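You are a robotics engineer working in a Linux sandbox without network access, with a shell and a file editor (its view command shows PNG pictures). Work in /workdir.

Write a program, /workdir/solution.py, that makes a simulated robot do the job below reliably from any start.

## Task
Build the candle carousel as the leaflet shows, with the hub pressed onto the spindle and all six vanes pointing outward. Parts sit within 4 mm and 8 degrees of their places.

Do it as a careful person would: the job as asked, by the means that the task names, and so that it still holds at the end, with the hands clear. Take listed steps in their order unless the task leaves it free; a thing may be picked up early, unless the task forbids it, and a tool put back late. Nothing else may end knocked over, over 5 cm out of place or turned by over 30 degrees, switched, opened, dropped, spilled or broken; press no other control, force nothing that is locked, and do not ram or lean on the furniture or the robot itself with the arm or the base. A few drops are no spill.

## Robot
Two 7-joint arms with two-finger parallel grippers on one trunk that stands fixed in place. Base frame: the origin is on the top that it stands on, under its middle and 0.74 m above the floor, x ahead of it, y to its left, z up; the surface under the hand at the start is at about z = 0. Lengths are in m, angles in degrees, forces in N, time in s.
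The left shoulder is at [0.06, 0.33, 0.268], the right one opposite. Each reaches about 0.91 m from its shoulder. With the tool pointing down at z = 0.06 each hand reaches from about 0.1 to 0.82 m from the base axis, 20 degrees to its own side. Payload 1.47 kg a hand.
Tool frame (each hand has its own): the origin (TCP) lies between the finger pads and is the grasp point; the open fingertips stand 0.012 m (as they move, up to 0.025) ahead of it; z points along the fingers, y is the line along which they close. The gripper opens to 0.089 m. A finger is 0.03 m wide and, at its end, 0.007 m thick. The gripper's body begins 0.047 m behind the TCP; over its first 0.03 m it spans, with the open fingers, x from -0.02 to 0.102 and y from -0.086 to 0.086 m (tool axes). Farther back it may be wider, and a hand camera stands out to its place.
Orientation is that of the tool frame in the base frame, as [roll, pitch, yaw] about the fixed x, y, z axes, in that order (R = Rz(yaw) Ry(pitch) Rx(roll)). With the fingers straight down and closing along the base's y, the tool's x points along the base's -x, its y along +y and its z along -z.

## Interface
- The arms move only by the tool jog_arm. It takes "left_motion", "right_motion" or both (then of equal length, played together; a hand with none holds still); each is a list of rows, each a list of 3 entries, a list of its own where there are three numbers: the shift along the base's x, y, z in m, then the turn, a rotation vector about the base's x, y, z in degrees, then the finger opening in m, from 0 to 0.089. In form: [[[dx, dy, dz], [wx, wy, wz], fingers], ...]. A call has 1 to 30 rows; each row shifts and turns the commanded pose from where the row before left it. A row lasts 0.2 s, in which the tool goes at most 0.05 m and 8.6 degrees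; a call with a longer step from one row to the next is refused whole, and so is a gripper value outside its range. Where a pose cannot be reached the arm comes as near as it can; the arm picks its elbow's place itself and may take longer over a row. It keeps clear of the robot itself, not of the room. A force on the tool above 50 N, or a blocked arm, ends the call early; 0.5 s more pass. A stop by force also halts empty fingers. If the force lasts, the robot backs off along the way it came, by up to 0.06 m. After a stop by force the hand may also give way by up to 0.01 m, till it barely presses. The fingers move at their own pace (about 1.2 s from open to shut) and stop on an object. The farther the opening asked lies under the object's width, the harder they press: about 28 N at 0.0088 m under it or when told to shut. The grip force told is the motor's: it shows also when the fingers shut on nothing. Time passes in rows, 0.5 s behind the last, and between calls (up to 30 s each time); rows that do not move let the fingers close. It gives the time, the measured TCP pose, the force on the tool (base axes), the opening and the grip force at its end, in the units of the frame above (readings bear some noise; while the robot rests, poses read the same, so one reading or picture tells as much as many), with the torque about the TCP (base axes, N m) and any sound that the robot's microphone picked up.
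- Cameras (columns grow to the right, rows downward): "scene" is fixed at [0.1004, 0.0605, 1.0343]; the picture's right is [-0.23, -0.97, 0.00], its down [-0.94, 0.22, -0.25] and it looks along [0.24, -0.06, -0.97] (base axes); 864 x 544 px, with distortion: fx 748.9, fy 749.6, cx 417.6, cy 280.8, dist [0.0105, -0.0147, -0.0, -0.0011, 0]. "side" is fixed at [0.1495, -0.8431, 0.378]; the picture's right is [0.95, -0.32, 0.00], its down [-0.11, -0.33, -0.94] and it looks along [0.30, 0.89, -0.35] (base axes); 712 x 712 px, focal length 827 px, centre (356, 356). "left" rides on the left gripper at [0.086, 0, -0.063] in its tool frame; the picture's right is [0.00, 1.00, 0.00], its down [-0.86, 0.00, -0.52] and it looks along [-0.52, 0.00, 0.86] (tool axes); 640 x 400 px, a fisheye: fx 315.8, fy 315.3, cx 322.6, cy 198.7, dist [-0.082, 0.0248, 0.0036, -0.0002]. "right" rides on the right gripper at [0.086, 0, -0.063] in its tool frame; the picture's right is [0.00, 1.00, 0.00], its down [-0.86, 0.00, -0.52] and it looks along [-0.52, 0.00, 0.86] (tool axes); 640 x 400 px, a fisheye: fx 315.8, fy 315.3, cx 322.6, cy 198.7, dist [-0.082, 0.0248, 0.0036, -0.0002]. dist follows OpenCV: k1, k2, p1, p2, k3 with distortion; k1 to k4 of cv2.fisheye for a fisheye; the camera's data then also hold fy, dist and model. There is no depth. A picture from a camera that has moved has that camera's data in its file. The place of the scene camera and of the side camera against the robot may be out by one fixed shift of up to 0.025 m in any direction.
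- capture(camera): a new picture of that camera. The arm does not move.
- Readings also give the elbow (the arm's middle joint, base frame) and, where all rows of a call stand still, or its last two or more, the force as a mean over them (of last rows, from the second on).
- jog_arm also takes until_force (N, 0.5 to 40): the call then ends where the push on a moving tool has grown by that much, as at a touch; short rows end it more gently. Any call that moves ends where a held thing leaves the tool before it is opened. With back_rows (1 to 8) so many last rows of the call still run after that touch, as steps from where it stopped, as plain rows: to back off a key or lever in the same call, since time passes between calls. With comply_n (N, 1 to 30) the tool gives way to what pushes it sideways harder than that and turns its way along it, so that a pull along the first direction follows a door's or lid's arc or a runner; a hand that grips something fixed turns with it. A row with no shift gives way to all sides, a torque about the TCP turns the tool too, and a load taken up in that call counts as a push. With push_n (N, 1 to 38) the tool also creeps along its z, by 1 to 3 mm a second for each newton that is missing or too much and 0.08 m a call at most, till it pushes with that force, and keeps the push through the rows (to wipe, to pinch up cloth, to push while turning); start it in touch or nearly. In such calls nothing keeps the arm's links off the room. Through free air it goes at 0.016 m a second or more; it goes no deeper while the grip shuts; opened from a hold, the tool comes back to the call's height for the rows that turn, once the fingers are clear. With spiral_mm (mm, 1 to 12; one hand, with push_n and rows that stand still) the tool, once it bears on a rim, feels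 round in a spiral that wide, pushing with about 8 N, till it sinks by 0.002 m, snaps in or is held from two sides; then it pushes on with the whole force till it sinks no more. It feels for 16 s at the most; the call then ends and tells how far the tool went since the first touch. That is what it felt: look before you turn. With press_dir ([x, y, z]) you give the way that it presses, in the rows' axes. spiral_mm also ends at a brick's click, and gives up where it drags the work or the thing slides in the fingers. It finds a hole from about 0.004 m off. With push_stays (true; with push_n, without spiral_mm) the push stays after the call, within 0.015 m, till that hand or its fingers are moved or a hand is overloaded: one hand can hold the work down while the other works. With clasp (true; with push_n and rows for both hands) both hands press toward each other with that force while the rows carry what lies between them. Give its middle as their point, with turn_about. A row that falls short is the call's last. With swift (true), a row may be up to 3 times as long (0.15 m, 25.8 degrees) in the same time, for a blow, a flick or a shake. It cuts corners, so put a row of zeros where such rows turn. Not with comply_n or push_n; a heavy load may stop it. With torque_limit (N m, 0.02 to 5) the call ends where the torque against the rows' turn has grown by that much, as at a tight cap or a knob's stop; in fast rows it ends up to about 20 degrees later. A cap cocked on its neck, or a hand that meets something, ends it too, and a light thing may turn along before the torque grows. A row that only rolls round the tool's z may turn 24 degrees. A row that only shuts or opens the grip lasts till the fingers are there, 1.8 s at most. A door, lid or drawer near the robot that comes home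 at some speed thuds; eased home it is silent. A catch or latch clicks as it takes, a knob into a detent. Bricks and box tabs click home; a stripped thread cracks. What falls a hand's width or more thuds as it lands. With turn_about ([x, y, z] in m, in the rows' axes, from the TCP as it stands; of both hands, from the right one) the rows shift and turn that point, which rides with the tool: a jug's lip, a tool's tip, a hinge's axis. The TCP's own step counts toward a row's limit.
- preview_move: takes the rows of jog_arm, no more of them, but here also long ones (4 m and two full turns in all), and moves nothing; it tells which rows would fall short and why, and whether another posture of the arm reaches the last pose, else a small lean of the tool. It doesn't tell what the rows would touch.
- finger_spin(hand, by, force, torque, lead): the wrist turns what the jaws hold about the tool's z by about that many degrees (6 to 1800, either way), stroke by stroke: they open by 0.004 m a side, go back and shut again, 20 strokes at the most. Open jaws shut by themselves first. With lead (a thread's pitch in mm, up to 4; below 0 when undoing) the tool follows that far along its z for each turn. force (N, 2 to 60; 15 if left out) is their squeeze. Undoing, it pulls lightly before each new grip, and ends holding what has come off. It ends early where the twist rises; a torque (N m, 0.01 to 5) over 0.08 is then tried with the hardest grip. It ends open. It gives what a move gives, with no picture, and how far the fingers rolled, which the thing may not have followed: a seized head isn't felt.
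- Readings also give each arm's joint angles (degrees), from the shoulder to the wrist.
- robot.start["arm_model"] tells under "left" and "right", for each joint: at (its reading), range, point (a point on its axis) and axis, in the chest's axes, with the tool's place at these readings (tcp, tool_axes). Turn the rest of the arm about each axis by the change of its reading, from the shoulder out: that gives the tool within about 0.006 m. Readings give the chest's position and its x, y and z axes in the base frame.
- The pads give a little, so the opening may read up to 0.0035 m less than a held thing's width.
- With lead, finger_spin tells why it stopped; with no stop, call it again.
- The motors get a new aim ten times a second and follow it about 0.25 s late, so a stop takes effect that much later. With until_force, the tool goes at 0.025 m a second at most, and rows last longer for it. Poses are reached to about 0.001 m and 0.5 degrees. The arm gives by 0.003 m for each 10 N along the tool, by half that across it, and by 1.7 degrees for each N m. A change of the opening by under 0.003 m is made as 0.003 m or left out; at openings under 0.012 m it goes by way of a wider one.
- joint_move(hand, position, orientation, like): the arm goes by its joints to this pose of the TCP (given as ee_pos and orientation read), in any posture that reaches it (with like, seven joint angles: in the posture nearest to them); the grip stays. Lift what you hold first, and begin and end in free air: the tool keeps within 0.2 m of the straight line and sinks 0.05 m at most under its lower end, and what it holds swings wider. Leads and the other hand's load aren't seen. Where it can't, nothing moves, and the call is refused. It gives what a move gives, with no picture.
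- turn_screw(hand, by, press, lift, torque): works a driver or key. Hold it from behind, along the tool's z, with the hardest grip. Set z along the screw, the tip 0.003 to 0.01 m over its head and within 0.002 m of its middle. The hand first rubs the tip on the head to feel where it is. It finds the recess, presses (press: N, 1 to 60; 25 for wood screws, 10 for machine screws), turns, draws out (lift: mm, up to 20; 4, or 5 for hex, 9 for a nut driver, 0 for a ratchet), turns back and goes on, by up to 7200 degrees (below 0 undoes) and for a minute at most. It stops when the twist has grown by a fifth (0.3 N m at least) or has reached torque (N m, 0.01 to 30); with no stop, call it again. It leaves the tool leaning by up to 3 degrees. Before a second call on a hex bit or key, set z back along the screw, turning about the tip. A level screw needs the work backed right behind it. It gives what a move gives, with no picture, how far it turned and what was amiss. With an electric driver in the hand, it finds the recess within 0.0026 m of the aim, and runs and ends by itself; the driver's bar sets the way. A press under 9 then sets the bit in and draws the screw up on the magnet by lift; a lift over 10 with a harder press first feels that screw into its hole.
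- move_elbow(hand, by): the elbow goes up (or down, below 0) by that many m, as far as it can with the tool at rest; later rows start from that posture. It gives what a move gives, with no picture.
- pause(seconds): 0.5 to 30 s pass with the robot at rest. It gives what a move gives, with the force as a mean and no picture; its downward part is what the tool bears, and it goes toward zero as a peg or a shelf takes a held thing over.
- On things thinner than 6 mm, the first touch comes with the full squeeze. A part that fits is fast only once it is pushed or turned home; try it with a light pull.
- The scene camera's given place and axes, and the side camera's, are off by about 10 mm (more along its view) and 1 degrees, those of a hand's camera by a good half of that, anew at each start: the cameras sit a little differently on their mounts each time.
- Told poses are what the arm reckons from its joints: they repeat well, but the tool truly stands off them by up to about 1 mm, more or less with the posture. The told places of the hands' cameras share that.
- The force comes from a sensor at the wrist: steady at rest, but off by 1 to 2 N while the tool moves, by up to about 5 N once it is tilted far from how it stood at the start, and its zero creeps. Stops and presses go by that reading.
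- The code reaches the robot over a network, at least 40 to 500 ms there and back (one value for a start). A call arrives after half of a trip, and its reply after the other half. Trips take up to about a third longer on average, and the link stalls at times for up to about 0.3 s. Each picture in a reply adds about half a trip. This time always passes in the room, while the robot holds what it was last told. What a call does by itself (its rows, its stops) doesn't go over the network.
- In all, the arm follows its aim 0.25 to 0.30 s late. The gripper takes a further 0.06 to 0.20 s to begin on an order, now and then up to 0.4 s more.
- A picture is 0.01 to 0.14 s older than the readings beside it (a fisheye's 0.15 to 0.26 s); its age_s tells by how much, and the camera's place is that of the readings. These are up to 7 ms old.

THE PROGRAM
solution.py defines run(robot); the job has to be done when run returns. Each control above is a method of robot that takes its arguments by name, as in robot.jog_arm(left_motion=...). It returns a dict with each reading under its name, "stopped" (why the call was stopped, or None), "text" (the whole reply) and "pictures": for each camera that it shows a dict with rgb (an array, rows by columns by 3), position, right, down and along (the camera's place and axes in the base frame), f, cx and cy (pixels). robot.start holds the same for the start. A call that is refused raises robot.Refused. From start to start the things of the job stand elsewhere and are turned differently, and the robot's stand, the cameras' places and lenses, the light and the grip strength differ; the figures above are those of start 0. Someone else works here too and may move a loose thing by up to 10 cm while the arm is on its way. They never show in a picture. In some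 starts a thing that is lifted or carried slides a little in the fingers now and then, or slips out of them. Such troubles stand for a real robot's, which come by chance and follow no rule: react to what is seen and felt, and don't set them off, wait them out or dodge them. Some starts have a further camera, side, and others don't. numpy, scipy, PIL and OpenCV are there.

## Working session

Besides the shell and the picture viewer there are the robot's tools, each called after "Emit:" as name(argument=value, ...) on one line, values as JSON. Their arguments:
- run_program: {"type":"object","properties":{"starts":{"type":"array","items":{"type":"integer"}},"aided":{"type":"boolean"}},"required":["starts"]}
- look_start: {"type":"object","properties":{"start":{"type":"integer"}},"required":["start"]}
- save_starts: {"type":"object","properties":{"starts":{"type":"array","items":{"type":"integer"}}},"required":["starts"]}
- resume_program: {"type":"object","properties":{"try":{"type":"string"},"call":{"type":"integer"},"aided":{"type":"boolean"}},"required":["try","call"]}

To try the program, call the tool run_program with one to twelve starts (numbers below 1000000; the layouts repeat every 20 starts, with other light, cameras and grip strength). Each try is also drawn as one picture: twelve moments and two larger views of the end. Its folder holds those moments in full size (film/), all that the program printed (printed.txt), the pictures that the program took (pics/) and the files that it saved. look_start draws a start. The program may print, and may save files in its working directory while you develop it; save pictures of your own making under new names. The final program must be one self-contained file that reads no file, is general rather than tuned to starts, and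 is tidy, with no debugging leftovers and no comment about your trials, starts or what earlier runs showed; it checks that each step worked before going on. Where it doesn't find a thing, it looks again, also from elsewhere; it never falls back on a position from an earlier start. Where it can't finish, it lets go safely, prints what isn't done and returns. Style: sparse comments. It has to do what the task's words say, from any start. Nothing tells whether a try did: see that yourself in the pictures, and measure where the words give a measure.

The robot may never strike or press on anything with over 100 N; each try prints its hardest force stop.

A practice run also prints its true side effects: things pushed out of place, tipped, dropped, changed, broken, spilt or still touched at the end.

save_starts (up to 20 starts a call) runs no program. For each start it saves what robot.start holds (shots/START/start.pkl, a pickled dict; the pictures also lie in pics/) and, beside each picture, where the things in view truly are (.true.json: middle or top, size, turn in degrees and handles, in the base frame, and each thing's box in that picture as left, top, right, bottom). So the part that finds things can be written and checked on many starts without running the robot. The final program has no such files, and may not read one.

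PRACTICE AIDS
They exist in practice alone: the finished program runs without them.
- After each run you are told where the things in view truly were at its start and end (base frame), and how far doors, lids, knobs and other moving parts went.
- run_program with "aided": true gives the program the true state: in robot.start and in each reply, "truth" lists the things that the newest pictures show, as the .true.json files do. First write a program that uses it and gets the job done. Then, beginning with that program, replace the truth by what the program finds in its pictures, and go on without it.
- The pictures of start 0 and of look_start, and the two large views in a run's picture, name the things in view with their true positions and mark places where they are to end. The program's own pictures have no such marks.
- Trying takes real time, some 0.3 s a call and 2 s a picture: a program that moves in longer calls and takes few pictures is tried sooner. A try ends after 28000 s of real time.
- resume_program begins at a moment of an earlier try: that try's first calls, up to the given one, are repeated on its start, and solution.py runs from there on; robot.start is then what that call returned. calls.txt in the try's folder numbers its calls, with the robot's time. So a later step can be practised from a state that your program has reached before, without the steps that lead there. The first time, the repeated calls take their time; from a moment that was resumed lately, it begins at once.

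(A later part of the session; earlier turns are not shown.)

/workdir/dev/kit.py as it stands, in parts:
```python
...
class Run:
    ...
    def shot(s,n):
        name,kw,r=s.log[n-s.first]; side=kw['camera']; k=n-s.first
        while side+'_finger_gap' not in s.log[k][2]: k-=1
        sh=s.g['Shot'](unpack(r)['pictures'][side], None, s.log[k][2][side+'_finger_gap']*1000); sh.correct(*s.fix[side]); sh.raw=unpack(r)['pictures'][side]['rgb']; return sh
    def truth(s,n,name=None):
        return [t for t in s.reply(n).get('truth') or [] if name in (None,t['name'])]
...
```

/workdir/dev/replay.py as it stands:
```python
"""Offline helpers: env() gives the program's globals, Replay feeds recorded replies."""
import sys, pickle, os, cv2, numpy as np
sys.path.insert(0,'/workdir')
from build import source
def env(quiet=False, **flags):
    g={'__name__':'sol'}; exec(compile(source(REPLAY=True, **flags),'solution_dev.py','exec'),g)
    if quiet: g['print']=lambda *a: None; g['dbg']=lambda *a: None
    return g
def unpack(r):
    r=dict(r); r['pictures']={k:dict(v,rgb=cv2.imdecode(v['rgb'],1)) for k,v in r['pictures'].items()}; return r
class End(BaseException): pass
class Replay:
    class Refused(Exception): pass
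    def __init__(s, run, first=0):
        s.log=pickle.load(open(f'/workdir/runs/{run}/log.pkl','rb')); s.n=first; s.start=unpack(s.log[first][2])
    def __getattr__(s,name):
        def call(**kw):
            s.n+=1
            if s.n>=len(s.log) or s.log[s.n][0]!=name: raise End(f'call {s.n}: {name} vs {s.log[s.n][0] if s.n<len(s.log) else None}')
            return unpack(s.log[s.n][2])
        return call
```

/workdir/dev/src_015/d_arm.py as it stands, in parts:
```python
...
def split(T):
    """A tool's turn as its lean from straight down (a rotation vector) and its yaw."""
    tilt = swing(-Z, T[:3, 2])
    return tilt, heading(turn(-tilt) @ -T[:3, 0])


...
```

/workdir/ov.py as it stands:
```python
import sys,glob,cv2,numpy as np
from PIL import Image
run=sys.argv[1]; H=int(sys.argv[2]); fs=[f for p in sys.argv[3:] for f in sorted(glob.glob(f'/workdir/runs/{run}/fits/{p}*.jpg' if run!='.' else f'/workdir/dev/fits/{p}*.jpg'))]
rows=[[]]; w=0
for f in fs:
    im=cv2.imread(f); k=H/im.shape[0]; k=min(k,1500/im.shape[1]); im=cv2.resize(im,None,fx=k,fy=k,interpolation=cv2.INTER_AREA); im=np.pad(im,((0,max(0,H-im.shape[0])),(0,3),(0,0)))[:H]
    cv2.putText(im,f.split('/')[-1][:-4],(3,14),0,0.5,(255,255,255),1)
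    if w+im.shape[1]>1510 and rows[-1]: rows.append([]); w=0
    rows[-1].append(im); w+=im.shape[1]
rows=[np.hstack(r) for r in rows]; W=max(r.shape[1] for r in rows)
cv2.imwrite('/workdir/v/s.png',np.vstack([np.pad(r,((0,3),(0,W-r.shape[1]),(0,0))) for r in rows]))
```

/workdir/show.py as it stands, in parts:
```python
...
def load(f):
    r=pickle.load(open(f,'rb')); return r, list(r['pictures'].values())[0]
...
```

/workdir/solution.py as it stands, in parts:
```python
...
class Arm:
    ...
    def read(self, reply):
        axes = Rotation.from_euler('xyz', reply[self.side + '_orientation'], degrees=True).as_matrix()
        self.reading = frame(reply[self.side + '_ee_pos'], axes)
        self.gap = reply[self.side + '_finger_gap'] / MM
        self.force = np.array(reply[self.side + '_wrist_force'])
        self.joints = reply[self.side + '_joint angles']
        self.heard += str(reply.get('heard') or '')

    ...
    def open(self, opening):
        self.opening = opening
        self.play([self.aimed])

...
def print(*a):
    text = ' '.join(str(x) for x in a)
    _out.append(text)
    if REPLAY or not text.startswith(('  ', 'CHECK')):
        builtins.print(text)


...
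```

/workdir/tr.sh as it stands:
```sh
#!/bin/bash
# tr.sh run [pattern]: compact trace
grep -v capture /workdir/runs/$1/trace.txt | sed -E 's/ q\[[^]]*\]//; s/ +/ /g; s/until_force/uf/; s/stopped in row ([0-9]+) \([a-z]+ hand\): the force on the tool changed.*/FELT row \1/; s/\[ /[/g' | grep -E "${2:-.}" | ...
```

Emit:
run_program(starts=[131,132,133,134,135,136,137,138], aided=true)

```text
start 131: the program ran to its end; ended at 841 s after 582 calls; force stops 0; side effects: none; picture: runs/017_start131/film.png
truly, at the start (base frame, m): carousel base middle [0.298, -0.017, 0.02], turned -89.0 degrees; pillar middle [0.44, 0.385, 0.094], turned -90.0 degrees; pillar middle [0.44, 0.335, 0.094], turned -90.0 degrees; beeswax taper middle [0.44, 0.28, 0.044], turned -90.0 degrees; beeswax taper middle [0.44, 0.238, 0.044], turned -90.0 degrees; beeswax taper middle [0.44, 0.196, 0.044], turned -90.0 degrees; beeswax taper middle [0.44, 0.154, 0.044], turned -90.0 degrees; tree spindle middle [0.295, 0.35, 0.114], turned -90.0 degrees; top bridge middle [0.282, 0.245, 0.006], turned 2.0 degrees; vane middle [0.273, -0.206, 0.026], turned -90.0 degrees; vane middle [0.335, -0.206, 0.026], turned -90.0 degrees; vane middle [0.397, -0.206, 0.026], turned -90.0 degrees; vane middle [0.273, -0.348, 0.026], turned -90.0 degrees; vane middle [0.335, -0.348, 0.026], turned -90.0 degrees; vane middle [0.397, -0.348, 0.026], turned -90.0 degrees; vane hub middle [0.14, 0.038, 0.021], turned -95.0 degrees
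truly, at the end (base frame, m): carousel base middle [0.298, -0.017, 0.02], turned -89.0 degrees; pillar middle [0.297, 0.045, 0.096], turned -149.0 degrees; pillar middle [0.3, -0.079, 0.096], turned -149.0 degrees; beeswax taper middle [0.358, -0.074, 0.062], turned -149.0 degrees; beeswax taper middle [0.239, 0.04, 0.062], turned -164.0 degrees; beeswax taper middle [0.355, 0.042, 0.062], turned -104.0 degrees; beeswax taper middle [0.241, -0.077, 0.062], turned -149.0 degrees; tree spindle middle [0.299, -0.017, 0.116], turned -149.0 degrees; top bridge middle [0.298, -0.017, 0.172], turned -89.0 degrees; vane middle [0.248, 0.024, 0.225], turned 141.0 degrees; vane middle [0.36, 0.007, 0.224], turned 21.0 degrees; vane middle [0.289, -0.08, 0.225], turned -99.0 degrees; vane middle [0.313, 0.034, 0.195], turned 71.0 degrees; vane middle [0.349, -0.057, 0.225], turned -39.0 degrees; vane middle [0.238, -0.039, 0.225], turned -159.0 degrees; vane hub middle [0.299, -0.016, 0.223], turned -99.0 degrees
Setback: the vane does not seem to sit right
Setback: a vane is not in sight
Setback: a vane is not in sight
Setback: a vane is not in sight
RuntimeError: dev stop
calls 582 pics 131 wall 935 cpu 54

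start 132: the program ran to its end; ended at 874 s after 444 calls; force stops 0; side effects: none; picture: runs/017_start132/film.png
truly, at the start (base frame, m): carousel base middle [0.304, -0.016, 0.02], turned -78.0 degrees; pillar middle [0.44, 0.385, 0.094], turned -90.0 degrees; pillar middle [0.44, 0.335, 0.094], turned -90.0 degrees; beeswax taper middle [0.44, 0.28, 0.044], turned -90.0 degrees; beeswax taper middle [0.44, 0.238, 0.044], turned -90.0 degrees; beeswax taper middle [0.44, 0.196, 0.044], turned -90.0 degrees; beeswax taper middle [0.44, 0.154, 0.044], turned -90.0 degrees; tree spindle middle [0.295, 0.35, 0.114], turned -90.0 degrees; top bridge middle [0.304, 0.257, 0.006], turned -14.0 degrees; vane middle [0.273, -0.206, 0.026], turned -90.0 degrees; vane middle [0.335, -0.206, 0.026], turned -90.0 degrees; vane middle [0.397, -0.206, 0.026], turned -90.0 degrees; vane middle [0.273, -0.348, 0.026], turned -90.0 degrees; vane middle [0.335, -0.348, 0.026], turned -90.0 degrees; vane middle [0.397, -0.348, 0.026], turned -90.0 degrees; vane hub middle [0.263, 0.15, 0.021], turned -91.0 degrees
truly, at the end (base frame, m): carousel base middle [0.304, -0.016, 0.02], turned -78.0 degrees; pillar middle [0.317, -0.077, 0.096], turned -153.0 degrees; pillar middle [0.292, 0.045, 0.096], turned -138.0 degrees; beeswax taper middle [0.373, -0.061, 0.062], turned -139.0 degrees; beeswax taper middle [0.349, 0.053, 0.062], turned -168.0 degrees; beeswax taper middle [0.235, 0.029, 0.062], turned -138.0 degrees; beeswax taper middle [0.259, -0.084, 0.062], turned -138.0 degrees; tree spindle middle [0.304, -0.016, 0.116], turned -154.0 degrees; top bridge middle [0.305, -0.015, 0.172], turned -78.0 degrees; vane middle [0.315, 0.048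, 0.225], turned 81.0 degrees; vane middle [0.244, -0.039, 0.225], turned -159.0 degrees; vane middle [0.355, -0.056, 0.224], turned -39.0 degrees; vane middle [0.365, 0.008, 0.224], turned 21.0 degrees; vane middle [0.295, -0.08, 0.225], turned -99.0 degrees; vane middle [0.254, 0.025, 0.225], turned 141.0 degrees; vane hub middle [0.304, -0.016, 0.223], turned -99.0 degrees
The carousel is built.
calls 444 pics 93 wall 868 cpu 44

start 133: the program ran to its end; ended at 605 s after 426 calls; force stops 0; side effects: none; picture: runs/017_start133/film.png
truly, at the start (base frame, m): carousel base middle [0.347, -0.023, 0.02], turned -88.0 degrees; pillar middle [0.44, 0.385, 0.094], turned -90.0 degrees; pillar middle [0.44, 0.335, 0.094], turned -90.0 degrees; beeswax taper middle [0.44, 0.28, 0.044], turned -90.0 degrees; beeswax taper middle [0.44, 0.238, 0.044], turned -90.0 degrees; beeswax taper middle [0.44, 0.196, 0.044], turned -90.0 degrees; beeswax taper middle [0.44, 0.154, 0.044], turned -90.0 degrees; tree spindle middle [0.295, 0.35, 0.114], turned -90.0 degrees; top bridge middle [0.309, 0.16, 0.006], turned 2.0 degrees; vane middle [0.273, -0.206, 0.026], turned -90.0 degrees; vane middle [0.335, -0.206, 0.026], turned -90.0 degrees; vane middle [0.397, -0.206, 0.026], turned -90.0 degrees; vane middle [0.273, -0.348, 0.026], turned -90.0 degrees; vane middle [0.335, -0.348, 0.026], turned -90.0 degrees; vane middle [0.397, -0.348, 0.026], turned -90.0 degrees; vane hub middle [0.178, 0.074, 0.021], turned -65.0 degrees
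truly, at the end (base frame, m): carousel base middle [0.347, -0.023, 0.02], turned -88.0 degrees; pillar middle [0.345, 0.039, 0.096], turned -148.0 degrees; pillar middle [0.349, -0.085, 0.096], turned -147.0 degrees; beeswax taper middle [0.404, 0.036, 0.062], turned -118.0 degrees; beeswax taper middle [0.407, -0.08, 0.062], turned 167.0 degrees; beeswax taper middle [0.287, 0.032, 0.062], turned -148.0 degrees; beeswax taper middle [0.291, -0.083, 0.062], turned -148.0 degrees; tree spindle middle [0.347, -0.023, 0.116], turned -146.0 degrees; top bridge middle [0.347, -0.023, 0.172], turned 92.0 degrees; vane middle [0.273, -0.206, 0.026], turned -90.0 degrees; vane middle [0.419, -0.122, 0.006], turned 13.0 degrees; vane middle [0.397, -0.206, 0.026], turned -90.0 degrees; vane middle [0.273, -0.348, 0.026], turned -90.0 degrees; vane middle [0.335, -0.348, 0.026], turned -90.0 degrees; vane middle [0.397, -0.348, 0.026], turned -90.0 degrees; vane hub middle [0.348, -0.023, 0.223], turned -106.0 degrees
Setback: stopped in row 11 (right hand): the held thing left the tool; the commanded pose is now the measured one
Setback: a vane is not in sight
Setback: a vane is not in sight
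Setback: a vane is not in sight
RuntimeError: dev stop
calls 426 pics 106 wall 603 cpu 51

start 134: the program ran to its end; ended at 695 s after 440 calls; force stops 0; side effects: none; picture: runs/017_start134/film.png
truly, at the start (base frame, m): carousel base middle [0.336, -0.018, 0.02], turned -89.0 degrees; pillar middle [0.44, 0.385, 0.094], turned -90.0 degrees; pillar middle [0.44, 0.335, 0.094], turned -90.0 degrees; beeswax taper middle [0.44, 0.28, 0.044], turned -90.0 degrees; beeswax taper middle [0.44, 0.238, 0.044], turned -90.0 degrees; beeswax taper middle [0.44, 0.196, 0.044], turned -90.0 degrees; beeswax taper middle [0.44, 0.154, 0.044], turned -90.0 degrees; tree spindle middle [0.295, 0.35, 0.114], turned -90.0 degrees; top bridge middle [0.312, 0.181, 0.006], turned 26.0 degrees; vane middle [0.273, -0.206, 0.026], turned -90.0 degrees; vane middle [0.335, -0.206, 0.026], turned -90.0 degrees; vane middle [0.397, -0.206, 0.026], turned -90.0 degrees; vane middle [0.273, -0.348, 0.026], turned -90.0 degrees; vane middle [0.335, -0.348, 0.026], turned -90.0 degrees; vane middle [0.397, -0.348, 0.026], turned -90.0 degrees; vane hub middle [0.189, 0.133, 0.021], turned -95.0 degrees
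truly, at the end (base frame, m): carousel base middle [0.336, -0.018, 0.02], turned -89.0 degrees; pillar middle [0.335, 0.044, 0.096], turned -149.0 degrees; pillar middle [0.338, -0.08, 0.096], turned -148.0 degrees; beeswax taper middle [0.396, -0.075, 0.062], turned -133.0 degrees; beeswax taper middle [0.393, 0.041, 0.062], turned -28.0 degrees; beeswax taper middle [0.277, 0.038, 0.062], turned -148.0 degrees; beeswax taper middle [0.279, -0.078, 0.062], turned -148.0 degrees; tree spindle middle [0.337, -0.019, 0.116], turned -148.0 degrees; top bridge middle [0.337, -0.019, 0.172], turned 92.0 degrees; vane middle [0.287, 0.022, 0.225], turned 140.0 degrees; vane middle [0.277, -0.041, 0.225], turned -160.0 degrees; vane middle [0.348, 0.045, 0.225], turned 80.0 degrees; vane middle [0.398, 0.004, 0.224], turned 20.0 degrees; vane middle [0.388, -0.06, 0.224], turned -40.0 degrees; vane middle [0.327, -0.083, 0.225], turned -100.0 degrees; vane hub middle [0.337, -0.019, 0.223], turned -100.0 degrees
The carousel is built.
calls 440 pics 94 wall 703 cpu 44

start 135: the program ran to its end; ended at 825 s after 570 calls; force stops 0; side effects: none; picture: runs/017_start135/film.png
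truly, at the start (base frame, m): carousel base middle [0.36, -0.018, 0.02], turned -95.0 degrees; pillar middle [0.44, 0.385, 0.094], turned -90.0 degrees; pillar middle [0.44, 0.335, 0.094], turned -90.0 degrees; beeswax taper middle [0.44, 0.28, 0.044], turned -90.0 degrees; beeswax taper middle [0.44, 0.238, 0.044], turned -90.0 degrees; beeswax taper middle [0.44, 0.196, 0.044], turned -90.0 degrees; beeswax taper middle [0.44, 0.154, 0.044], turned -90.0 degrees; tree spindle middle [0.295, 0.35, 0.114], turned -90.0 degrees; top bridge middle [0.234, 0.223, 0.006], turned -18.0 degrees; vane middle [0.273, -0.206, 0.026], turned -90.0 degrees; vane middle [0.335, -0.206, 0.026], turned -90.0 degrees; vane middle [0.397, -0.206, 0.026], turned -90.0 degrees; vane middle [0.273, -0.348, 0.026], turned -90.0 degrees; vane middle [0.335, -0.348, 0.026], turned -90.0 degrees; vane middle [0.397, -0.348, 0.026], turned -90.0 degrees; vane hub middle [0.189, 0.105, 0.021], turned -125.0 degrees
truly, at the end (base frame, m): carousel base middle [0.36, -0.018, 0.02], turned -95.0 degrees; pillar middle [0.366, 0.044, 0.096], turned -140.0 degrees; pillar middle [0.355, -0.08, 0.096], turned -140.0 degrees; beeswax taper middle [0.297, -0.071, 0.062], turned 160.0 degrees; beeswax taper middle [0.424, 0.034, 0.062], turned 10.0 degrees; beeswax taper middle [0.308, 0.045, 0.062], turned -140.0 degrees; beeswax taper middle [0.413, -0.081, 0.062], turned -36.0 degrees; tree spindle middle [0.361, -0.018, 0.116], turned -140.0 degrees; top bridge middle [0.361, -0.018, 0.172], turned 85.0 degrees; vane middle [0.377, 0.046, 0.228], turned 76.0 degrees; vane middle [0.298, -0.034, 0.225], turned -164.0 degrees; vane middle [0.423, 0.0, 0.224], turned 16.0 degrees; vane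 middle [0.345, -0.08, 0.225], turned -104.0 degrees; vane middle [0.408, -0.062, 0.225], turned -44.0 degrees; vane middle [0.315, 0.028, 0.224], turned 136.0 degrees; vane hub middle [0.361, -0.017, 0.223], turned -164.0 degrees
Setback: a vane is not on its seat
Setback: a vane is not in sight
Setback: a vane is not in sight
Setback: a vane is not in sight
RuntimeError: dev stop
calls 570 pics 135 wall 881 cpu 57

start 136: the program ran to its end; ended at 982 s after 503 calls; force stops 0; side effects: none; picture: runs/017_start136/film.png
truly, at the start (base frame, m): carousel base middle [0.329, -0.017, 0.02], turned -87.0 degrees; pillar middle [0.44, 0.385, 0.094], turned -90.0 degrees; pillar middle [0.44, 0.335, 0.094], turned -90.0 degrees; beeswax taper middle [0.44, 0.28, 0.044], turned -90.0 degrees; beeswax taper middle [0.44, 0.238, 0.044], turned -90.0 degrees; beeswax taper middle [0.44, 0.196, 0.044], turned -90.0 degrees; beeswax taper middle [0.44, 0.154, 0.044], turned -90.0 degrees; tree spindle middle [0.295, 0.35, 0.114], turned -90.0 degrees; top bridge middle [0.285, 0.253, 0.006], turned 4.0 degrees; vane middle [0.273, -0.206, 0.026], turned -90.0 degrees; vane middle [0.335, -0.206, 0.026], turned -90.0 degrees; vane middle [0.397, -0.206, 0.026], turned -90.0 degrees; vane middle [0.273, -0.348, 0.026], turned -90.0 degrees; vane middle [0.335, -0.348, 0.026], turned -90.0 degrees; vane middle [0.397, -0.348, 0.026], turned -90.0 degrees; vane hub middle [0.194, 0.154, 0.021], turned -81.0 degrees
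truly, at the end (base frame, m): carousel base middle [0.329, -0.017, 0.02], turned -87.0 degrees; pillar middle [0.327, 0.045, 0.096], turned -147.0 degrees; pillar middle [0.332, -0.079, 0.096], turned -148.0 degrees; beeswax taper middle [0.274, -0.078, 0.062], turned 168.0 degrees; beeswax taper middle [0.269, 0.038, 0.062], turned -162.0 degrees; beeswax taper middle [0.385, 0.043, 0.062], turned 18.0 degrees; beeswax taper middle [0.39, -0.073, 0.062], turned -42.0 degrees; tree spindle middle [0.33, -0.017, 0.116], turned -147.0 degrees; top bridge middle [0.33, -0.017, 0.172], turned -87.0 degrees; vane middle [0.344, 0.047, 0.224], turned 79.0 degrees; vane middle [0.269, -0.037, 0.225], turned -161.0 degrees; vane middle [0.379, -0.059, 0.225], turned -41.0 degrees; vane middle [0.392, 0.005, 0.224], turned 19.0 degrees; vane middle [0.318, -0.08, 0.225], turned -101.0 degrees; vane middle [0.282, 0.027, 0.225], turned 139.0 degrees; vane hub middle [0.331, -0.016, 0.223], turned -101.0 degrees
Setback: the hub is not where it was
The carousel is built.
calls 503 pics 113 wall 985 cpu 49

start 137: the program ran to its end; ended at 651 s after 434 calls; force stops 0; side effects: none; picture: runs/017_start137/film.png
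truly, at the start (base frame, m): carousel base middle [0.345, -0.003, 0.02], turned -91.0 degrees; pillar middle [0.44, 0.385, 0.094], turned -90.0 degrees; pillar middle [0.44, 0.335, 0.094], turned -90.0 degrees; beeswax taper middle [0.44, 0.28, 0.044], turned -90.0 degrees; beeswax taper middle [0.44, 0.238, 0.044], turned -90.0 degrees; beeswax taper middle [0.44, 0.196, 0.044], turned -90.0 degrees; beeswax taper middle [0.44, 0.154, 0.044], turned -90.0 degrees; tree spindle middle [0.295, 0.35, 0.114], turned -90.0 degrees; top bridge middle [0.211, 0.233, 0.006], turned 4.0 degrees; vane middle [0.273, -0.206, 0.026], turned -90.0 degrees; vane middle [0.335, -0.206, 0.026], turned -90.0 degrees; vane middle [0.397, -0.206, 0.026], turned -90.0 degrees; vane middle [0.273, -0.348, 0.026], turned -90.0 degrees; vane middle [0.335, -0.348, 0.026], turned -90.0 degrees; vane middle [0.397, -0.348, 0.026], turned -90.0 degrees; vane hub middle [0.334, 0.152, 0.021], turned -79.0 degrees
truly, at the end (base frame, m): carousel base middle [0.345, -0.003, 0.02], turned -91.0 degrees; pillar middle [0.345, -0.065, 0.096], turned -151.0 degrees; pillar middle [0.346, 0.059, 0.096], turned -136.0 degrees; beeswax taper middle [0.287, -0.061, 0.062], turned -165.0 degrees; beeswax taper middle [0.288, 0.056, 0.062], turned 165.0 degrees; beeswax taper middle [0.404, 0.054, 0.062], turned 14.0 degrees; beeswax taper middle [0.403, -0.062, 0.062], turned -45.0 degrees; tree spindle middle [0.346, -0.003, 0.116], turned -151.0 degrees; top bridge middle [0.346, -0.003, 0.172], turned -91.0 degrees; vane middle [0.331, -0.065, 0.225], turned -104.0 degrees; vane middle [0.284, -0.02, 0.225], turned -164.0 degrees; vane middle [0.408, 0.016, 0.224], turned 16.0 degrees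; vane middle [0.362, 0.061, 0.224], turned 76.0 degrees; vane middle [0.3, 0.043, 0.225], turned 136.0 degrees; vane middle [0.393, -0.047, 0.225], turned -44.0 degrees; vane hub middle [0.346, -0.002, 0.223], turned -104.0 degrees
The carousel is built.
calls 434 pics 95 wall 648 cpu 44

start 138: the program ran to its end; ended at 767 s after 447 calls; force stops 0; side effects: none; picture: runs/017_start138/film.png
truly, at the start (base frame, m): carousel base middle [0.314, -0.018, 0.02], turned -78.0 degrees; pillar middle [0.44, 0.385, 0.094], turned -90.0 degrees; pillar middle [0.44, 0.335, 0.094], turned -90.0 degrees; beeswax taper middle [0.44, 0.28, 0.044], turned -90.0 degrees; beeswax taper middle [0.44, 0.238, 0.044], turned -90.0 degrees; beeswax taper middle [0.44, 0.196, 0.044], turned -90.0 degrees; beeswax taper middle [0.44, 0.154, 0.044], turned -90.0 degrees; tree spindle middle [0.295, 0.35, 0.114], turned -90.0 degrees; top bridge middle [0.247, 0.245, 0.006], turned 6.0 degrees; vane middle [0.273, -0.206, 0.026], turned -90.0 degrees; vane middle [0.335, -0.206, 0.026], turned -90.0 degrees; vane middle [0.397, -0.206, 0.026], turned -90.0 degrees; vane middle [0.273, -0.348, 0.026], turned -90.0 degrees; vane middle [0.335, -0.348, 0.026], turned -90.0 degrees; vane middle [0.397, -0.348, 0.026], turned -90.0 degrees; vane hub middle [0.252, 0.154, 0.021], turned -91.0 degrees
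truly, at the end (base frame, m): carousel base middle [0.314, -0.018, 0.02], turned -78.0 degrees; pillar middle [0.327, -0.078, 0.096], turned -153.0 degrees; pillar middle [0.301, 0.043, 0.096], turned -147.0 degrees; beeswax taper middle [0.269, -0.087, 0.062], turned 178.0 degrees; beeswax taper middle [0.383, -0.062, 0.062], turned -168.0 degrees; beeswax taper middle [0.359, 0.051, 0.062], turned -18.0 degrees; beeswax taper middle [0.245, 0.027, 0.062], turned -138.0 degrees; tree spindle middle [0.314, -0.018, 0.116], turned -153.0 degrees; top bridge middle [0.314, -0.018, 0.172], turned 102.0 degrees; vane middle [0.324, 0.047, 0.224], turned 82.0 degrees; vane middle [0.255, -0.041, 0.225], turned -158.0 degrees; vane middle [0.366, -0.057, 0.225], turned -38.0 degrees; vane middle [0.375, 0.007, 0.224], turned 22.0 degrees; vane middle [0.306, -0.081, 0.225], turned -98.0 degrees; vane middle [0.264, 0.023, 0.225], turned 142.0 degrees; vane hub middle [0.315, -0.017, 0.223], turned -98.0 degrees
The carousel is built.
calls 447 pics 93 wall 786 cpu 45
```

```bash
cd /workdir; python3 dev/slides.py 017_start13{1,2,3,4,5,6,7,8} | cut -c1-260; W=175 ./tr.sh 017_start131 | grep -B22 "does not seem" | cut -c1-175; echo; W=185 ./tr.sh 017_start135 | grep -A22 -m1 "plan vane" | tail -16;  W=185 ./tr.sh 017_start135 | grep -B8 -m1 "not on its seat" | grep "seated vane" | cut -c1-185
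```

```text
017_start131 16 carries 
017_start132 16 carries 
017_start133 11 carries #103 spindle [-1.  0.  3.] tilt 0>1 | #295 SLIP thud
017_start134 16 carries 
017_start135 16 carries #328 vane [-0. -1.  3.] tilt 3>3 | #392 vane [-0. -0.  3.] tilt 3>5 | #418 vane [-1.  1.  2.] tilt 2>2
017_start136 16 carries #260 MOVED vane hub [57. 46.  0.] | #262 MOVED vane hub [21. 16.  0.]
017_start137 16 carries 
017_start138 16 carries #91 pillar [ 1. -1.  2.] tilt 0>0 uf | #108 spindle [-1.  1.  3.] tilt 0>0
 vane: score 0.98 n 43 x [0.36 -0.06 0.48 -1.89 -1.01 -0.58] [272.02 -302.73 28.48] yaw -90.8 lean [0.61 -1.04] TRUE[-1.6 -0.7 2.4] yaw -90.0 tilt 3
 #418 t613 jog r 7r p[271.1 -325.8 96.3] o[178.6 -20.8 89.6] F[-0.4 0.2 0.7] gap 22.9/0 e0.52 
 #419 t615 jog r 9r {'uf': 8} p[271.3 -326.3 56.3] o[178.7 -20.3 89.7] F[-0.4 0.2 0.6] gap 22.9/0 e0.55 
 vane: score 0.84 n 87 x [0.21 0.07 -0.24 0.14 -1.01 0.56] [272.22 -302.65 27.76] yaw -90.2 lean [2.64 -1.02] TRUE[-1. -0.6 0. ] yaw -90.0 tilt 3
 #421 t616 jog r 2r p[272.4 -327.3 55.2] o[178.9 -22.1 90.1] F[-0.7 0.7 2.5] gap 23.2/0 e0.55 
 #422 t618 jog r 1r p[272.4 -327.3 55.2] o[178.9 -22.1 90.1] F[-0.4 0.1 0.8] gap 10.1/27 e0.55 
 #423 t619 jog r 4r p[272. -327. 85.3] o[178.8 -22.5 90.2] F[-0.2 0.3 0.4] gap 10.1/28 e0.53 
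 #425 t626 jog r 30r p[304. -2.4 309.5] o[175.1 -15.5 -83.6] F[-0.7 -0.3 0. ] gap 10.1/27 e0.41 
 #426 t627 jog r 3r p[307.1 25.6 309.2] o[179.6 -19.7 -99.3] F[-0.4 -0.4 -0.1] gap 10.1/28 e0.40 
 slid vane: score 0.86 n 19 x [2.63 -0.05 6.31 0.09 -13.64 -0.06] TRUE[0.8 3.2 -1. ] yaw 81.0 tilt 1
 hub: score 0.67 n 30 x [-0.24 -0.03 0.18 -0.09 0.09 0.21] [297.91 -17.97 201.49] yaw 20.7 lean [-0.47 0.45] TRUE[0.1 -0.8 -1. ] yaw -99.0 tilt 0
 #428 t629 jog r 3r p[306.7 28.7 278.5] o[179.5 -33.5 -99.3] F[-0.4 -0.6 -0.4] gap 10.1/28 e0.38 
 #429 t630 jog r 2r p[306.4 29.6 276. ] o[179.5 -33.4 -99.3] F[-0.2 -0.7 -0.4] gap 10.1/28 e0.38 
 #430 t633 jog r 15r {'uf': 10} p[307. 29.9 262.3] o[179.7 -34. -99.1] F[-0.6 -0.6 -0.3] gap 10.1/28 e0.39 FELT row 14
 inserted vane 0 0 [0.81 0.53 3.55 -0.39 -0.11 0.08] [-0.6 -0.6 -0.3] TRUE[0.4 2.7 -1.3] yaw 81.0 tilt 15
 held vane: score 0.83 n 20 x [-0.29 -0.01 0.6 0.03 -0.21 -0.05] TRUE[1.1 3.2 -2.2] yaw 81.0 tilt 15
 hub: score 0.48 n 13 x [-0.28 0.09 -0.19 0.04 0.06 -0.09] [297.63 -17.88 201.11] yaw 20.6 lean [-0.34 0.43] TRUE[-0.2 -0.8 -1.4] yaw -99.0 tilt 0
 #432 t635 jog r 6r {'uf': 15.0} p[306.8 30.4 260.4] o[-180. -34.1 -99.2] F[-0.2 0.2 12.3] gap 10.1/28 e0.39 
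 inserted vane 0 0 [0.51 1.53 0.93 -0.54 -0.42 0.37] [-0.2 0.2 12.3] TRUE[0. 3.6 -1.2] yaw 81.0 tilt 17
 #433 t637 jog r 1r p[306.8 30.5 260.3] o[-180. -34.1 -99.2] F[-0.4 -0.6 -0.2] gap 22.9/0 e0.39 
 #434 t639 jog r 5r p[306.7 29.5 310. ] o[179.8 -33.6 -99.2] F[-0.4 -0.6 -0.3] gap 22.9/0 e0.41 
 seated vane: score 0.33 n 25 x [2.28 0.81 -1.08 0.15 2.12 -0.93] [303.18 1.82 223.9 ] yaw 79.7 lean [-0.16 2.55] [2.28 0.81 -1.08 0.15 2.12 -0.93] TRUE[-1.6 13.1 28.8] yaw 71
Setback: the vane does not seem to sit right

 #305 t454 jog r 1r p[335.3 -184.9 55.5] o[179.1 -22.5 90.2] F[0.1 0. -0.2] gap 10.1/28 e0.56 
 #306 t455 jog r 4r p[335.4 -184.9 85.7] o[179. -22.5 90.2] F[0.1 -0.2 -0.5] gap 10.1/28 e0.56 
 #308 t459 jog r 18r p[319.2 -27.8 295.4] o[-179.9 -19. 16.5] F[-0.1 0. -0.8] gap 10.1/28 e0.53 
 held vane: score 0.93 n 37 x [-0.51 -0.04 -0.17 0.25 -0.47 -0.08] TRUE[0.2 1.2 1. ] yaw -163.0 tilt 1
 hub: score 0.89 n 104 x [-0.18 -0.28 0.06 -0.27 0.06 0.1 ] [360.28 -15.79 201.57] yaw -43.5 lean [-0.69 0.25] TRUE[0.4 1.5 -0.9] yaw -164.0 tilt 0
 #310 t461 jog r 2r p[319.8 -28.4 273.7] o[179.4 -19.2 16.8] F[-0.1 -0.1 -0.6] gap 10.1/28 e0.53 
 #311 t462 jog r 2r p[320. -27.3 271.6] o[178.9 -19. 16.5] F[-0.2 0.1 -0.7] gap 10.1/27 e0.53 
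 #312 t465 jog r 15r {'uf': 10} p[320.4 -26. 255.2] o[179.4 -19.7 16.8] F[-1.4 -0.5 8.7] gap 10.1/28 e0.53 
 inserted vane 0 0 [0.56 1.63 1.24 0.39 -0.35 0.23] [-1.4 -0.5 8.7] TRUE[-0.2 0.7 0.5] yaw -163.0 tilt 0
 #313 t467 jog r 1r p[320.2 -26.1 255.1] o[179.4 -19.7 16.8] F[-0.2 0. -0.5] gap 22.6/0 e0.53 
 #314 t468 jog r 5r p[319.9 -27.6 303.5] o[178.9 -19.4 17. ] F[-0.3 -0.1 -0.7] gap 22.6/0 e0.53 
 seated vane: score 0.83 n 60 x [-1.18 -0.79 1.07 -0. -3.02 -0.32] [341. -21.7 226.78] yaw -163.8 lean [-0.71 -2.76] [-1.18 -0.79 1.07 -0. -3.02 -0.32] TRUE[-0.1 1.5 0.2] yaw -164.0 til
CHECKPOINT 316
 plan vane right cost 1.06 [396.36 -184.96 53.97] yaw 89.9 lean [22.92 -0.43] [402.02 -2.83 253.73] yaw -163.7 lean [-6.37 19.43]
 #320 t474 jog r 15r p[397. -185.6 108.7] o[179.8 -22.7 33.8] F[-0.3 0. -0.5] gap 22.6/0 e0.56 
 vane: score 0.83 n 40 x [0.78 -0.06 -0.17 -0.45 -0.31 0.36] [397.41 -159.3 27.83] yaw -89.9 lean [2.05 -0.3 ] TRUE[0.5 0.7 0.6] yaw -90.0 tilt 3
 seated vane: score 0.62 n 176 x [0.24 1.1 0.28 2.36 1.95 -2.2 ] [375.02 -29. 227. ] yaw -44.3 lean [2.37 1.84] [0.24 1.1 0.28 2.36 1.95 -2.2 ] TRUE[-0.1 0.9 0. ] yaw -44.0 tilt 3
 seated vane: score 0.59 n 161 x [1. 0.04 0.6 -2.68 2.27 -1.8 ] [379.77 -11.48 227.31] yaw 16.0 lean [-2.67 2.25] [1. 0.04 0.6 -2.68 2.27 -1.8 ] TRUE[0.9 1.2 1.4] yaw 16.0 tilt 3
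 seated vane: score 0.83 n 226 x [-0.21 1.42 4.5 -5.39 -0.84 -2.12] [364.47 2.65 231.19] yaw 75.6 lean [-5.43 -0.81] [-0.21 1.42 4.5 -5.39 -0.84 -2.12] TRUE[-1.2 1.1 -0.5] yaw 76.0 tilt
 seated vane: score 0.78 n 214 x [-0.17 2.27 -0.04 -3.06 -1.1 -2.28] [346.43 -2.33 226.63] yaw 135.6 lean [-3.1 -1.1] [-0.17 2.27 -0.04 -3.06 -1.1 -2.28] TRUE[-1.4 1.8 0.7] yaw 136.0 ti
 seated vane: score 0.76 n 207 x [-1.11 2.18 -0.25 1.21 -2.01 -1.98] [341.49 -21. 226.43] yaw -164.1 lean [1.15 -2.09] [-1.11 2.18 -0.25 1.21 -2.01 -1.98] TRUE[-0.7 0.4 -0. ] yaw -164.0
 seated vane: score 0.79 n 209 x [-0.7 1.11 -0.07 2.93 0.89 -2.43] [355.99 -34.82 226.62] yaw -104.6 lean [2.92 0.76] [-0.7 1.11 -0.07 2.93 0.89 -2.43] TRUE[-0.6 0.7 -0.1] yaw -104.0 ti
```

```bash
cd /workdir && W=175 ./tr.sh 017_start135 | grep -B14 -A4 "inserted vane.*yaw 7[5-7]" | cut -c1-175; python3 ov.py 017_start131 380 420 427_slid 431_held; cp v/s.png v/a.png; ls runs/017_start135/fits | grep -E "(held|slid)_vane" | tr '\n' ' '
```

```text
 #384 t571 jog l 6r p[273.2 -185.6 108.5] o[179.1 -22.6 33.9] F[0.3 -0.7 0.9] gap 22.6/0 e0.49 
 vane: score 0.91 n 40 x [0.48 -0.18 0.17 -0.6 -0.51 0.41] [272.97 -159.28 28.17] yaw -90.0 lean [1.9 -0.51] TRUE[0. 0.7 1. ] yaw -90.0 tilt 3
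 #386 t574 jog l 9r p[273.1 -186. 95.1] o[179.3 -21.7 90.6] F[-0.1 -0.5 0.8] gap 22.6/0 e0.44 
 #387 t576 jog l 8r {'uf': 8} p[272.7 -185.5 55.3] o[179.4 -21.7 90.4] F[-0.3 -0.7 0.7] gap 22.6/0 e0.43 
 vane: score 0.85 n 85 x [-0.67 -0.33 -1.51 -1.05 -0.42 0.07] [272.3 -159.61 26.49] yaw -89.9 lean [1.45 -0.42] TRUE[-0.6 0.4 -0.3] yaw -90.0 tilt 3
 #389 t577 jog l 1r p[272.8 -185.4 55.4] o[179.4 -21.7 90.5] F[-0.2 -0.6 0.9] gap 10.1/28 e0.43 
 #390 t579 jog l 5r p[272.6 -186.3 85. ] o[179.4 -21.7 90.5] F[0.3 -0.8 0.5] gap 10.1/28 e0.44 
 #392 t586 jog l 30r p[365.2 7.7 310.2] o[174.7 -16.8 -87.3] F[-0.3 -0.9 0.5] gap 10.1/28 e0.56 
 #393 t587 jog l 3r p[372.7 24.5 309.8] o[179.9 -20.8 -103.8] F[-0.1 -1. 0.3] gap 10.1/28 e0.56 
 held vane: score 0.29 n 9 x [1.68 0.03 0.41 -0.06 0.4 0.03] TRUE[-0.8 -0.3 3. ] yaw 76.0 tilt 6
 hub: score 0.82 n 46 x [-0.67 -0.05 0.39 -0.05 -0.16 -0.55] [360.24 -17.06 201.9 ] yaw -44.3 lean [-0.47 0.03] TRUE[-0.7 0.1 -0.6] yaw -164.0 tilt 0
 #395 t588 jog l 2r p[371.4 26.3 275.4] o[-179.5 -20.7 -104.4] F[0. -1.1 0.6] gap 10.1/28 e0.56 
 #396 t589 jog l 2r p[371.7 26.4 272.8] o[-179.8 -20.5 -104.6] F[0. -1.2 0.5] gap 10.1/29 e0.56 
 #397 t593 jog l 15r {'uf': 10} p[373.1 26.7 260.4] o[-179.3 -20.7 -104.7] F[0. -0.6 1.7] gap 10.1/28 e0.57 FELT row 14
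 inserted vane 0 0 [1.66 -0.06 4.94 -0.44 -0.34 -0.11] [0. -0.6 1.7] TRUE[-0.8 -0.2 2.6] yaw 75.0 tilt 6
 slid vane: score 0.73 n 16 x [-0.46 -0.01 3.35 -0.03 0.31 -0.04] TRUE[-0.3 1.8 -0.4] yaw 75.0 tilt 6
 hub: score 0.71 n 37 x [1.66 -0.53 0.05 0.12 -0.23 0.01] [361.9 -17.58 201.56] yaw -44.3 lean [-0.3 -0.04] TRUE[-0.1 0.5 -0.9] yaw -165.0 tilt 1
 #399 t595 jog l 5r {'uf': 15.0} p[374.3 26.8 259.8] o[-179.3 -20.9 -104.6] F[0.3 1. 11. ] gap 10.1/27 e0.57 
 inserted vane 0 0 [1.73 2.68 1.51 -0.71 -0.21 -0.04] [0.3 1. 11. ] TRUE[-0.2 1.8 -0.1] yaw 76.0 tilt 6
 #400 t596 jog l 1r p[374.3 27. 259.7] o[-179.4 -20.8 -104.6] F[0. -1.2 0.7] gap 22.6/0 e0.57 
 #401 t598 jog l 5r p[371.8 26.6 308.3] o[-179.9 -20.3 -104.4] F[-0.1 -1.1 0.6] gap 22.6/0 e0.56 
 seated vane: score 0.77 n 47 x [-1.84 0.56 -0.47 1.09 2.43 -0.02] [364.73 1.51 225. ] yaw 75.7 lean [0.79 2.39] [-1.84 0.56 -0.47 1.09 2.43 -0.02] TRUE[-0.9 0.1 -2.5] yaw 76.
CHECKPOINT 403
309_held_vane.jpg 329_held_vane.jpg 349_held_vane.jpg 370_slid_vane.jpg 394_held_vane.jpg 398_slid_vane.jpg 419_slid_vane.jpg 
```

View /workdir/v/a.png

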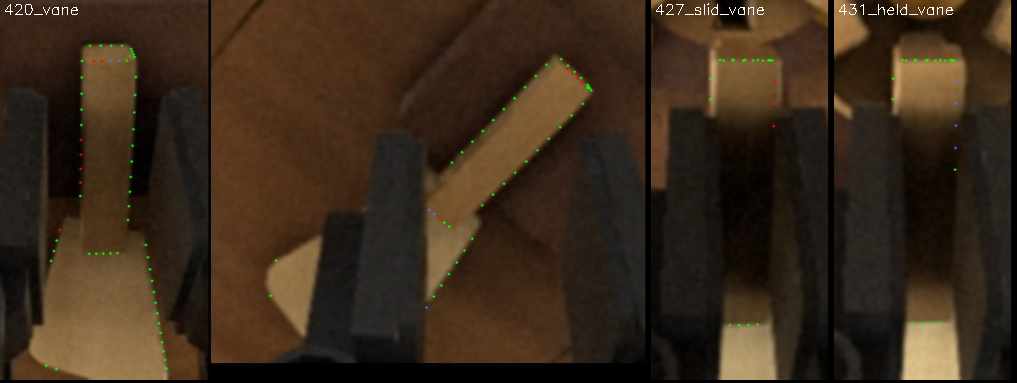

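```bash
cd /workdir/dev && cat > t16.py <<'EOF'
"""Records the in-hand cases of runs by replaying each with its own program."""
from kit import *
cases=[]
for run in sys.argv[2:]:
    g={'__name__':'sol'}; exec(compile(open(f'/workdir/runs/{run}/solution.py').read()+'\nREPLAY=True\n','old','exec'),g)
    g['print']=g['dbg']=lambda *a: None
    mh=g['match_held']; rp=Replay(run)
    def spy(kind,grip,shot,others):
        cases.append((run,rp.n,kind.name,grip,others,shot.tool,shot.pose,shot.gap)); return mh(kind,grip,shot,others)
    g['match_held']=spy; g['checkpoint']=lambda job: job.robot.pause()
    try: g['_run'](rp)
    except (End,RuntimeError) as e: print(run,rp.n,e)
pickle.dump(cases,open(sys.argv[1],'wb')); print(len(cases))
EOF
(python3 t16.py held_a.pkl 017_start13{1,2,4,5,6,7,8} > a.txt &  python3 t16.py held_b.pkl 016_start12{1,2,3,4,5,9} 016_start130 > b.txt; wait); cat a.txt b.txt
```

```text
017_start131 578 dev stop
017_start135 566 dev stop
150
016_start121 505 dev stop
016_start122 556 dev stop
016_start123 493 dev stop
016_start129 556 dev stop
199
```

```bash
cd /workdir/dev && cat > t20.py <<'EOF'
"""In-hand fits against the truth: python3 t20.py kind"""
from kit import *
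g=env(True); K={k.name:k for k in g['COUNTS']}
cases=[c for f in ('held_a.pkl','held_b.pkl') for c in pickle.load(open(f,'rb')) if c[2] in sys.argv[1].split(',')]
R=None; stats=[]; prev=None
for run,n,kn,grip,others,tool,pose,gap in cases:
    if R is None or R.run!=run: R=Run(g,run)
    if prev and prev[0]==run and n-prev[1]<8 and kn=='vane': grip=prev[2]
    prev=run,n,grip
    sh=R.shot(n); kind=K[kn]; tr=R.truth(n,g['NAMES'][kn])
    def err(pose):
        T=sh.tool@pose; c=g['apply'](T,np.array(g['MIDDLE'][kn])*.001); t=min(tr,key=lambda t:np.linalg.norm(c-t['centre']))
        return (c-t['centre'])*1000@T[:3,:3], g['lean'](T), t['tilt']
    f=g['match_held'](kind,grip,sh,others); e,l,t=err(f.pose); e0,l0,_=err(grip)
    hold=g['swing'](-grip[:3,2],g['Z'])[1]
    stats.append([*np.abs(e),abs(l-t),*np.abs(e0),abs(l0-t)])
    if f.slid or np.abs(e0).max()>2 or f.score<0.6 or abs(l-t)>2.5: print(run[-3:],n,kn,f'hold {hold:.0f}','SLID' if f.slid else 'firm',f.x[[0,2,4]],f'{f.count}/{f.faults}','err',np.round(e,1),f'lean {l:.0f} true {t}','was',np.round(e0,1),f'{l0:.0f}')
stats=np.array(stats); print(len(stats),'rms',np.sqrt((stats**2).mean(0)),'max',stats.max(0))
EOF
python3 t20.py vane; python3 ov.py 017_start135 420 309_held 329_held 349_held 370_slid 394_held 398_slid 419_slid
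```

```text
131 312 vane hold 21 SLID [-0.31 -2.02  3.37] 28/5 err [-1.4 -0.3  2. ] lean 3 true 1 was [ 0.1 -0.1  1.2] 1
131 316 vane hold 21 firm [-0.05 -0.16  0.31] 27/6 err [-0.1  0.8  1. ] lean 3 true 0 was [0.  0.9 1. ] 3
131 340 vane hold 20 firm [ 0.1   0.37 -0.28] 14/17 err [-0.9 -0.5 -0.3] lean 0 true 0 was [-0.9 -0.4 -0.1] 0
131 427 vane hold 19 SLID [  2.63   6.31 -13.64] 19/3 err [ 3.  -0.3 -1.8] lean 13 true 1 was [-0.2 -0.2 -0.7] 0
132 328 vane hold 10 firm [ 0.56 -0.5  -0.37] 24/20 err [0.2 0.1 0.3] lean 0 true 1 was [ 0.6  0.1 -0.3] 0
135 329 vane hold 19 firm [0.81 0.85 0.12] 18/22 err [-0.3  1.6  2.7] lean 1 true 3 was [0.5 1.6 3.6] 1
135 370 vane hold -0 SLID [-0.81  1.12 -0.68] 45/2 err [ 0.8 -0.3  0.9] lean 1 true 0 was [-0.3 -0.2  1.7] 1
135 394 vane hold 20 firm [1.68 0.41 0.4 ] 9/22 err [-0.5  0.7  2.9] lean 1 true 6 was [1.4 0.7 3.5] 1
135 398 vane hold 20 SLID [-0.46  3.35  0.31] 16/6 err [ 1.7  0.8 -0.4] lean 1 true 6 was [1.3 0.8 3.1] 1
135 419 vane hold 20 SLID [-1.09 -0.6   4.4 ] 41/3 err [-1.8 -0.5  1.6] lean 4 true 2 was [-0.6 -0.4  2.7] 0
137 308 vane hold 20 SLID [-0.33 -1.3   0.41] 37/5 err [-0.4  0.2  0.6] lean 1 true 2 was [-0.5 -0.1 -0.6] 0
138 423 vane hold 19 firm [-0.23 -0.02  0.19] 23/17 err [ 0.3 -0.4  0.3] lean 1 true 2 was [ 0.2 -0.4  0.3] 0
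121 295 vane hold 20 SLID [-0.09 -0.59  0.26] 37/7 err [ 0.1 -0.2  2. ] lean 0 true 2 was [ 0.2 -0.1  1.5] 0
121 341 vane hold 10 firm [-0.42  0.28  0.08] 37/10 err [0.4 0.  1.9] lean 1 true 1 was [ 0.  -0.   2.3] 0
121 362 vane hold -0 SLID [-1.75  0.61  1.27] 37/10 err [ 1.  -0.1  1. ] lean 1 true 2 was [-0.1 -0.1  2.1] 0
121 403 vane hold 19 firm [-0.24  0.58 -0.34] 29/15 err [ 0.6 -0.1  1.5] lean 0 true 1 was [ 0.2 -0.1  2. ] 0
122 337 vane hold 0 SLID [-3.18  2.41  6.04] 46/3 err [0.3 0.3 0.5] lean 6 true 6 was [0.1 0.2 5.3] 0
122 410 vane hold -0 SLID [-1.85  3.06  3.29] 45/4 err [-0.   0.7 -0.2] lean 4 true 5 was [-0.4  0.5  4.3] 1
123 340 vane hold 1 SLID [-2.54  1.73  4.18] 47/2 err [ 1.7  0.6 -0. ] lean 4 true 4 was [1.2 0.6 3.3] 1
124 463 vane hold 20 firm [-0.13  0.74 -0.4 ] 25/17 err [ 0.7  0.2 -0.5] lean 1 true 1 was [0.4 0.2 0.1] 1
124 484 vane hold -0 SLID [-1.66 -0.14  2.44] 46/2 err [ 1.4 -0.3 -1.1] lean 3 true 3 was [ 0.9 -0.3 -0.3] 1
125 313 vane hold -0 SLID [-2.38  1.38  2.73] 44/5 err [ 1.3  0.4 -0.5] lean 3 true 3 was [0.2 0.4 2. ] 0
125 355 vane hold -0 SLID [-1.89  1.76  1.33] 39/10 err [1.7 0.  0.1] lean 2 true 3 was [ 0.5 -0.1  2.4] 0
130 437 vane hold 0 SLID [-2.85  2.5   3.64] 46/3 err [ 0.7  0.1 -0.8] lean 4 true 5 was [-0.5 -0.   3.2] 1
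87 rms [0.86 0.61 0.94 1.78 0.68 0.6  1.47 1.67] max [ 2.98  1.64  2.95 12.4   1.59  1.62  5.29  5.65]
python3.13: can't open file '/workdir/dev/ov.py': [Errno 2] No such file or directory
```

View /workdir/v/s.png

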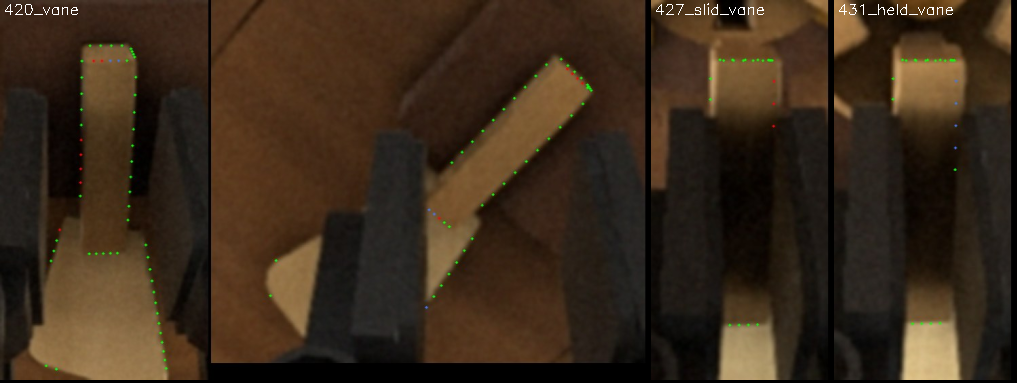

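```bash
cd /workdir && python3 ov.py 017_start135 480 309_held 329_held 349_held 370_slid 394_held 398_slid 419_slid
```

```text
(no output)
```

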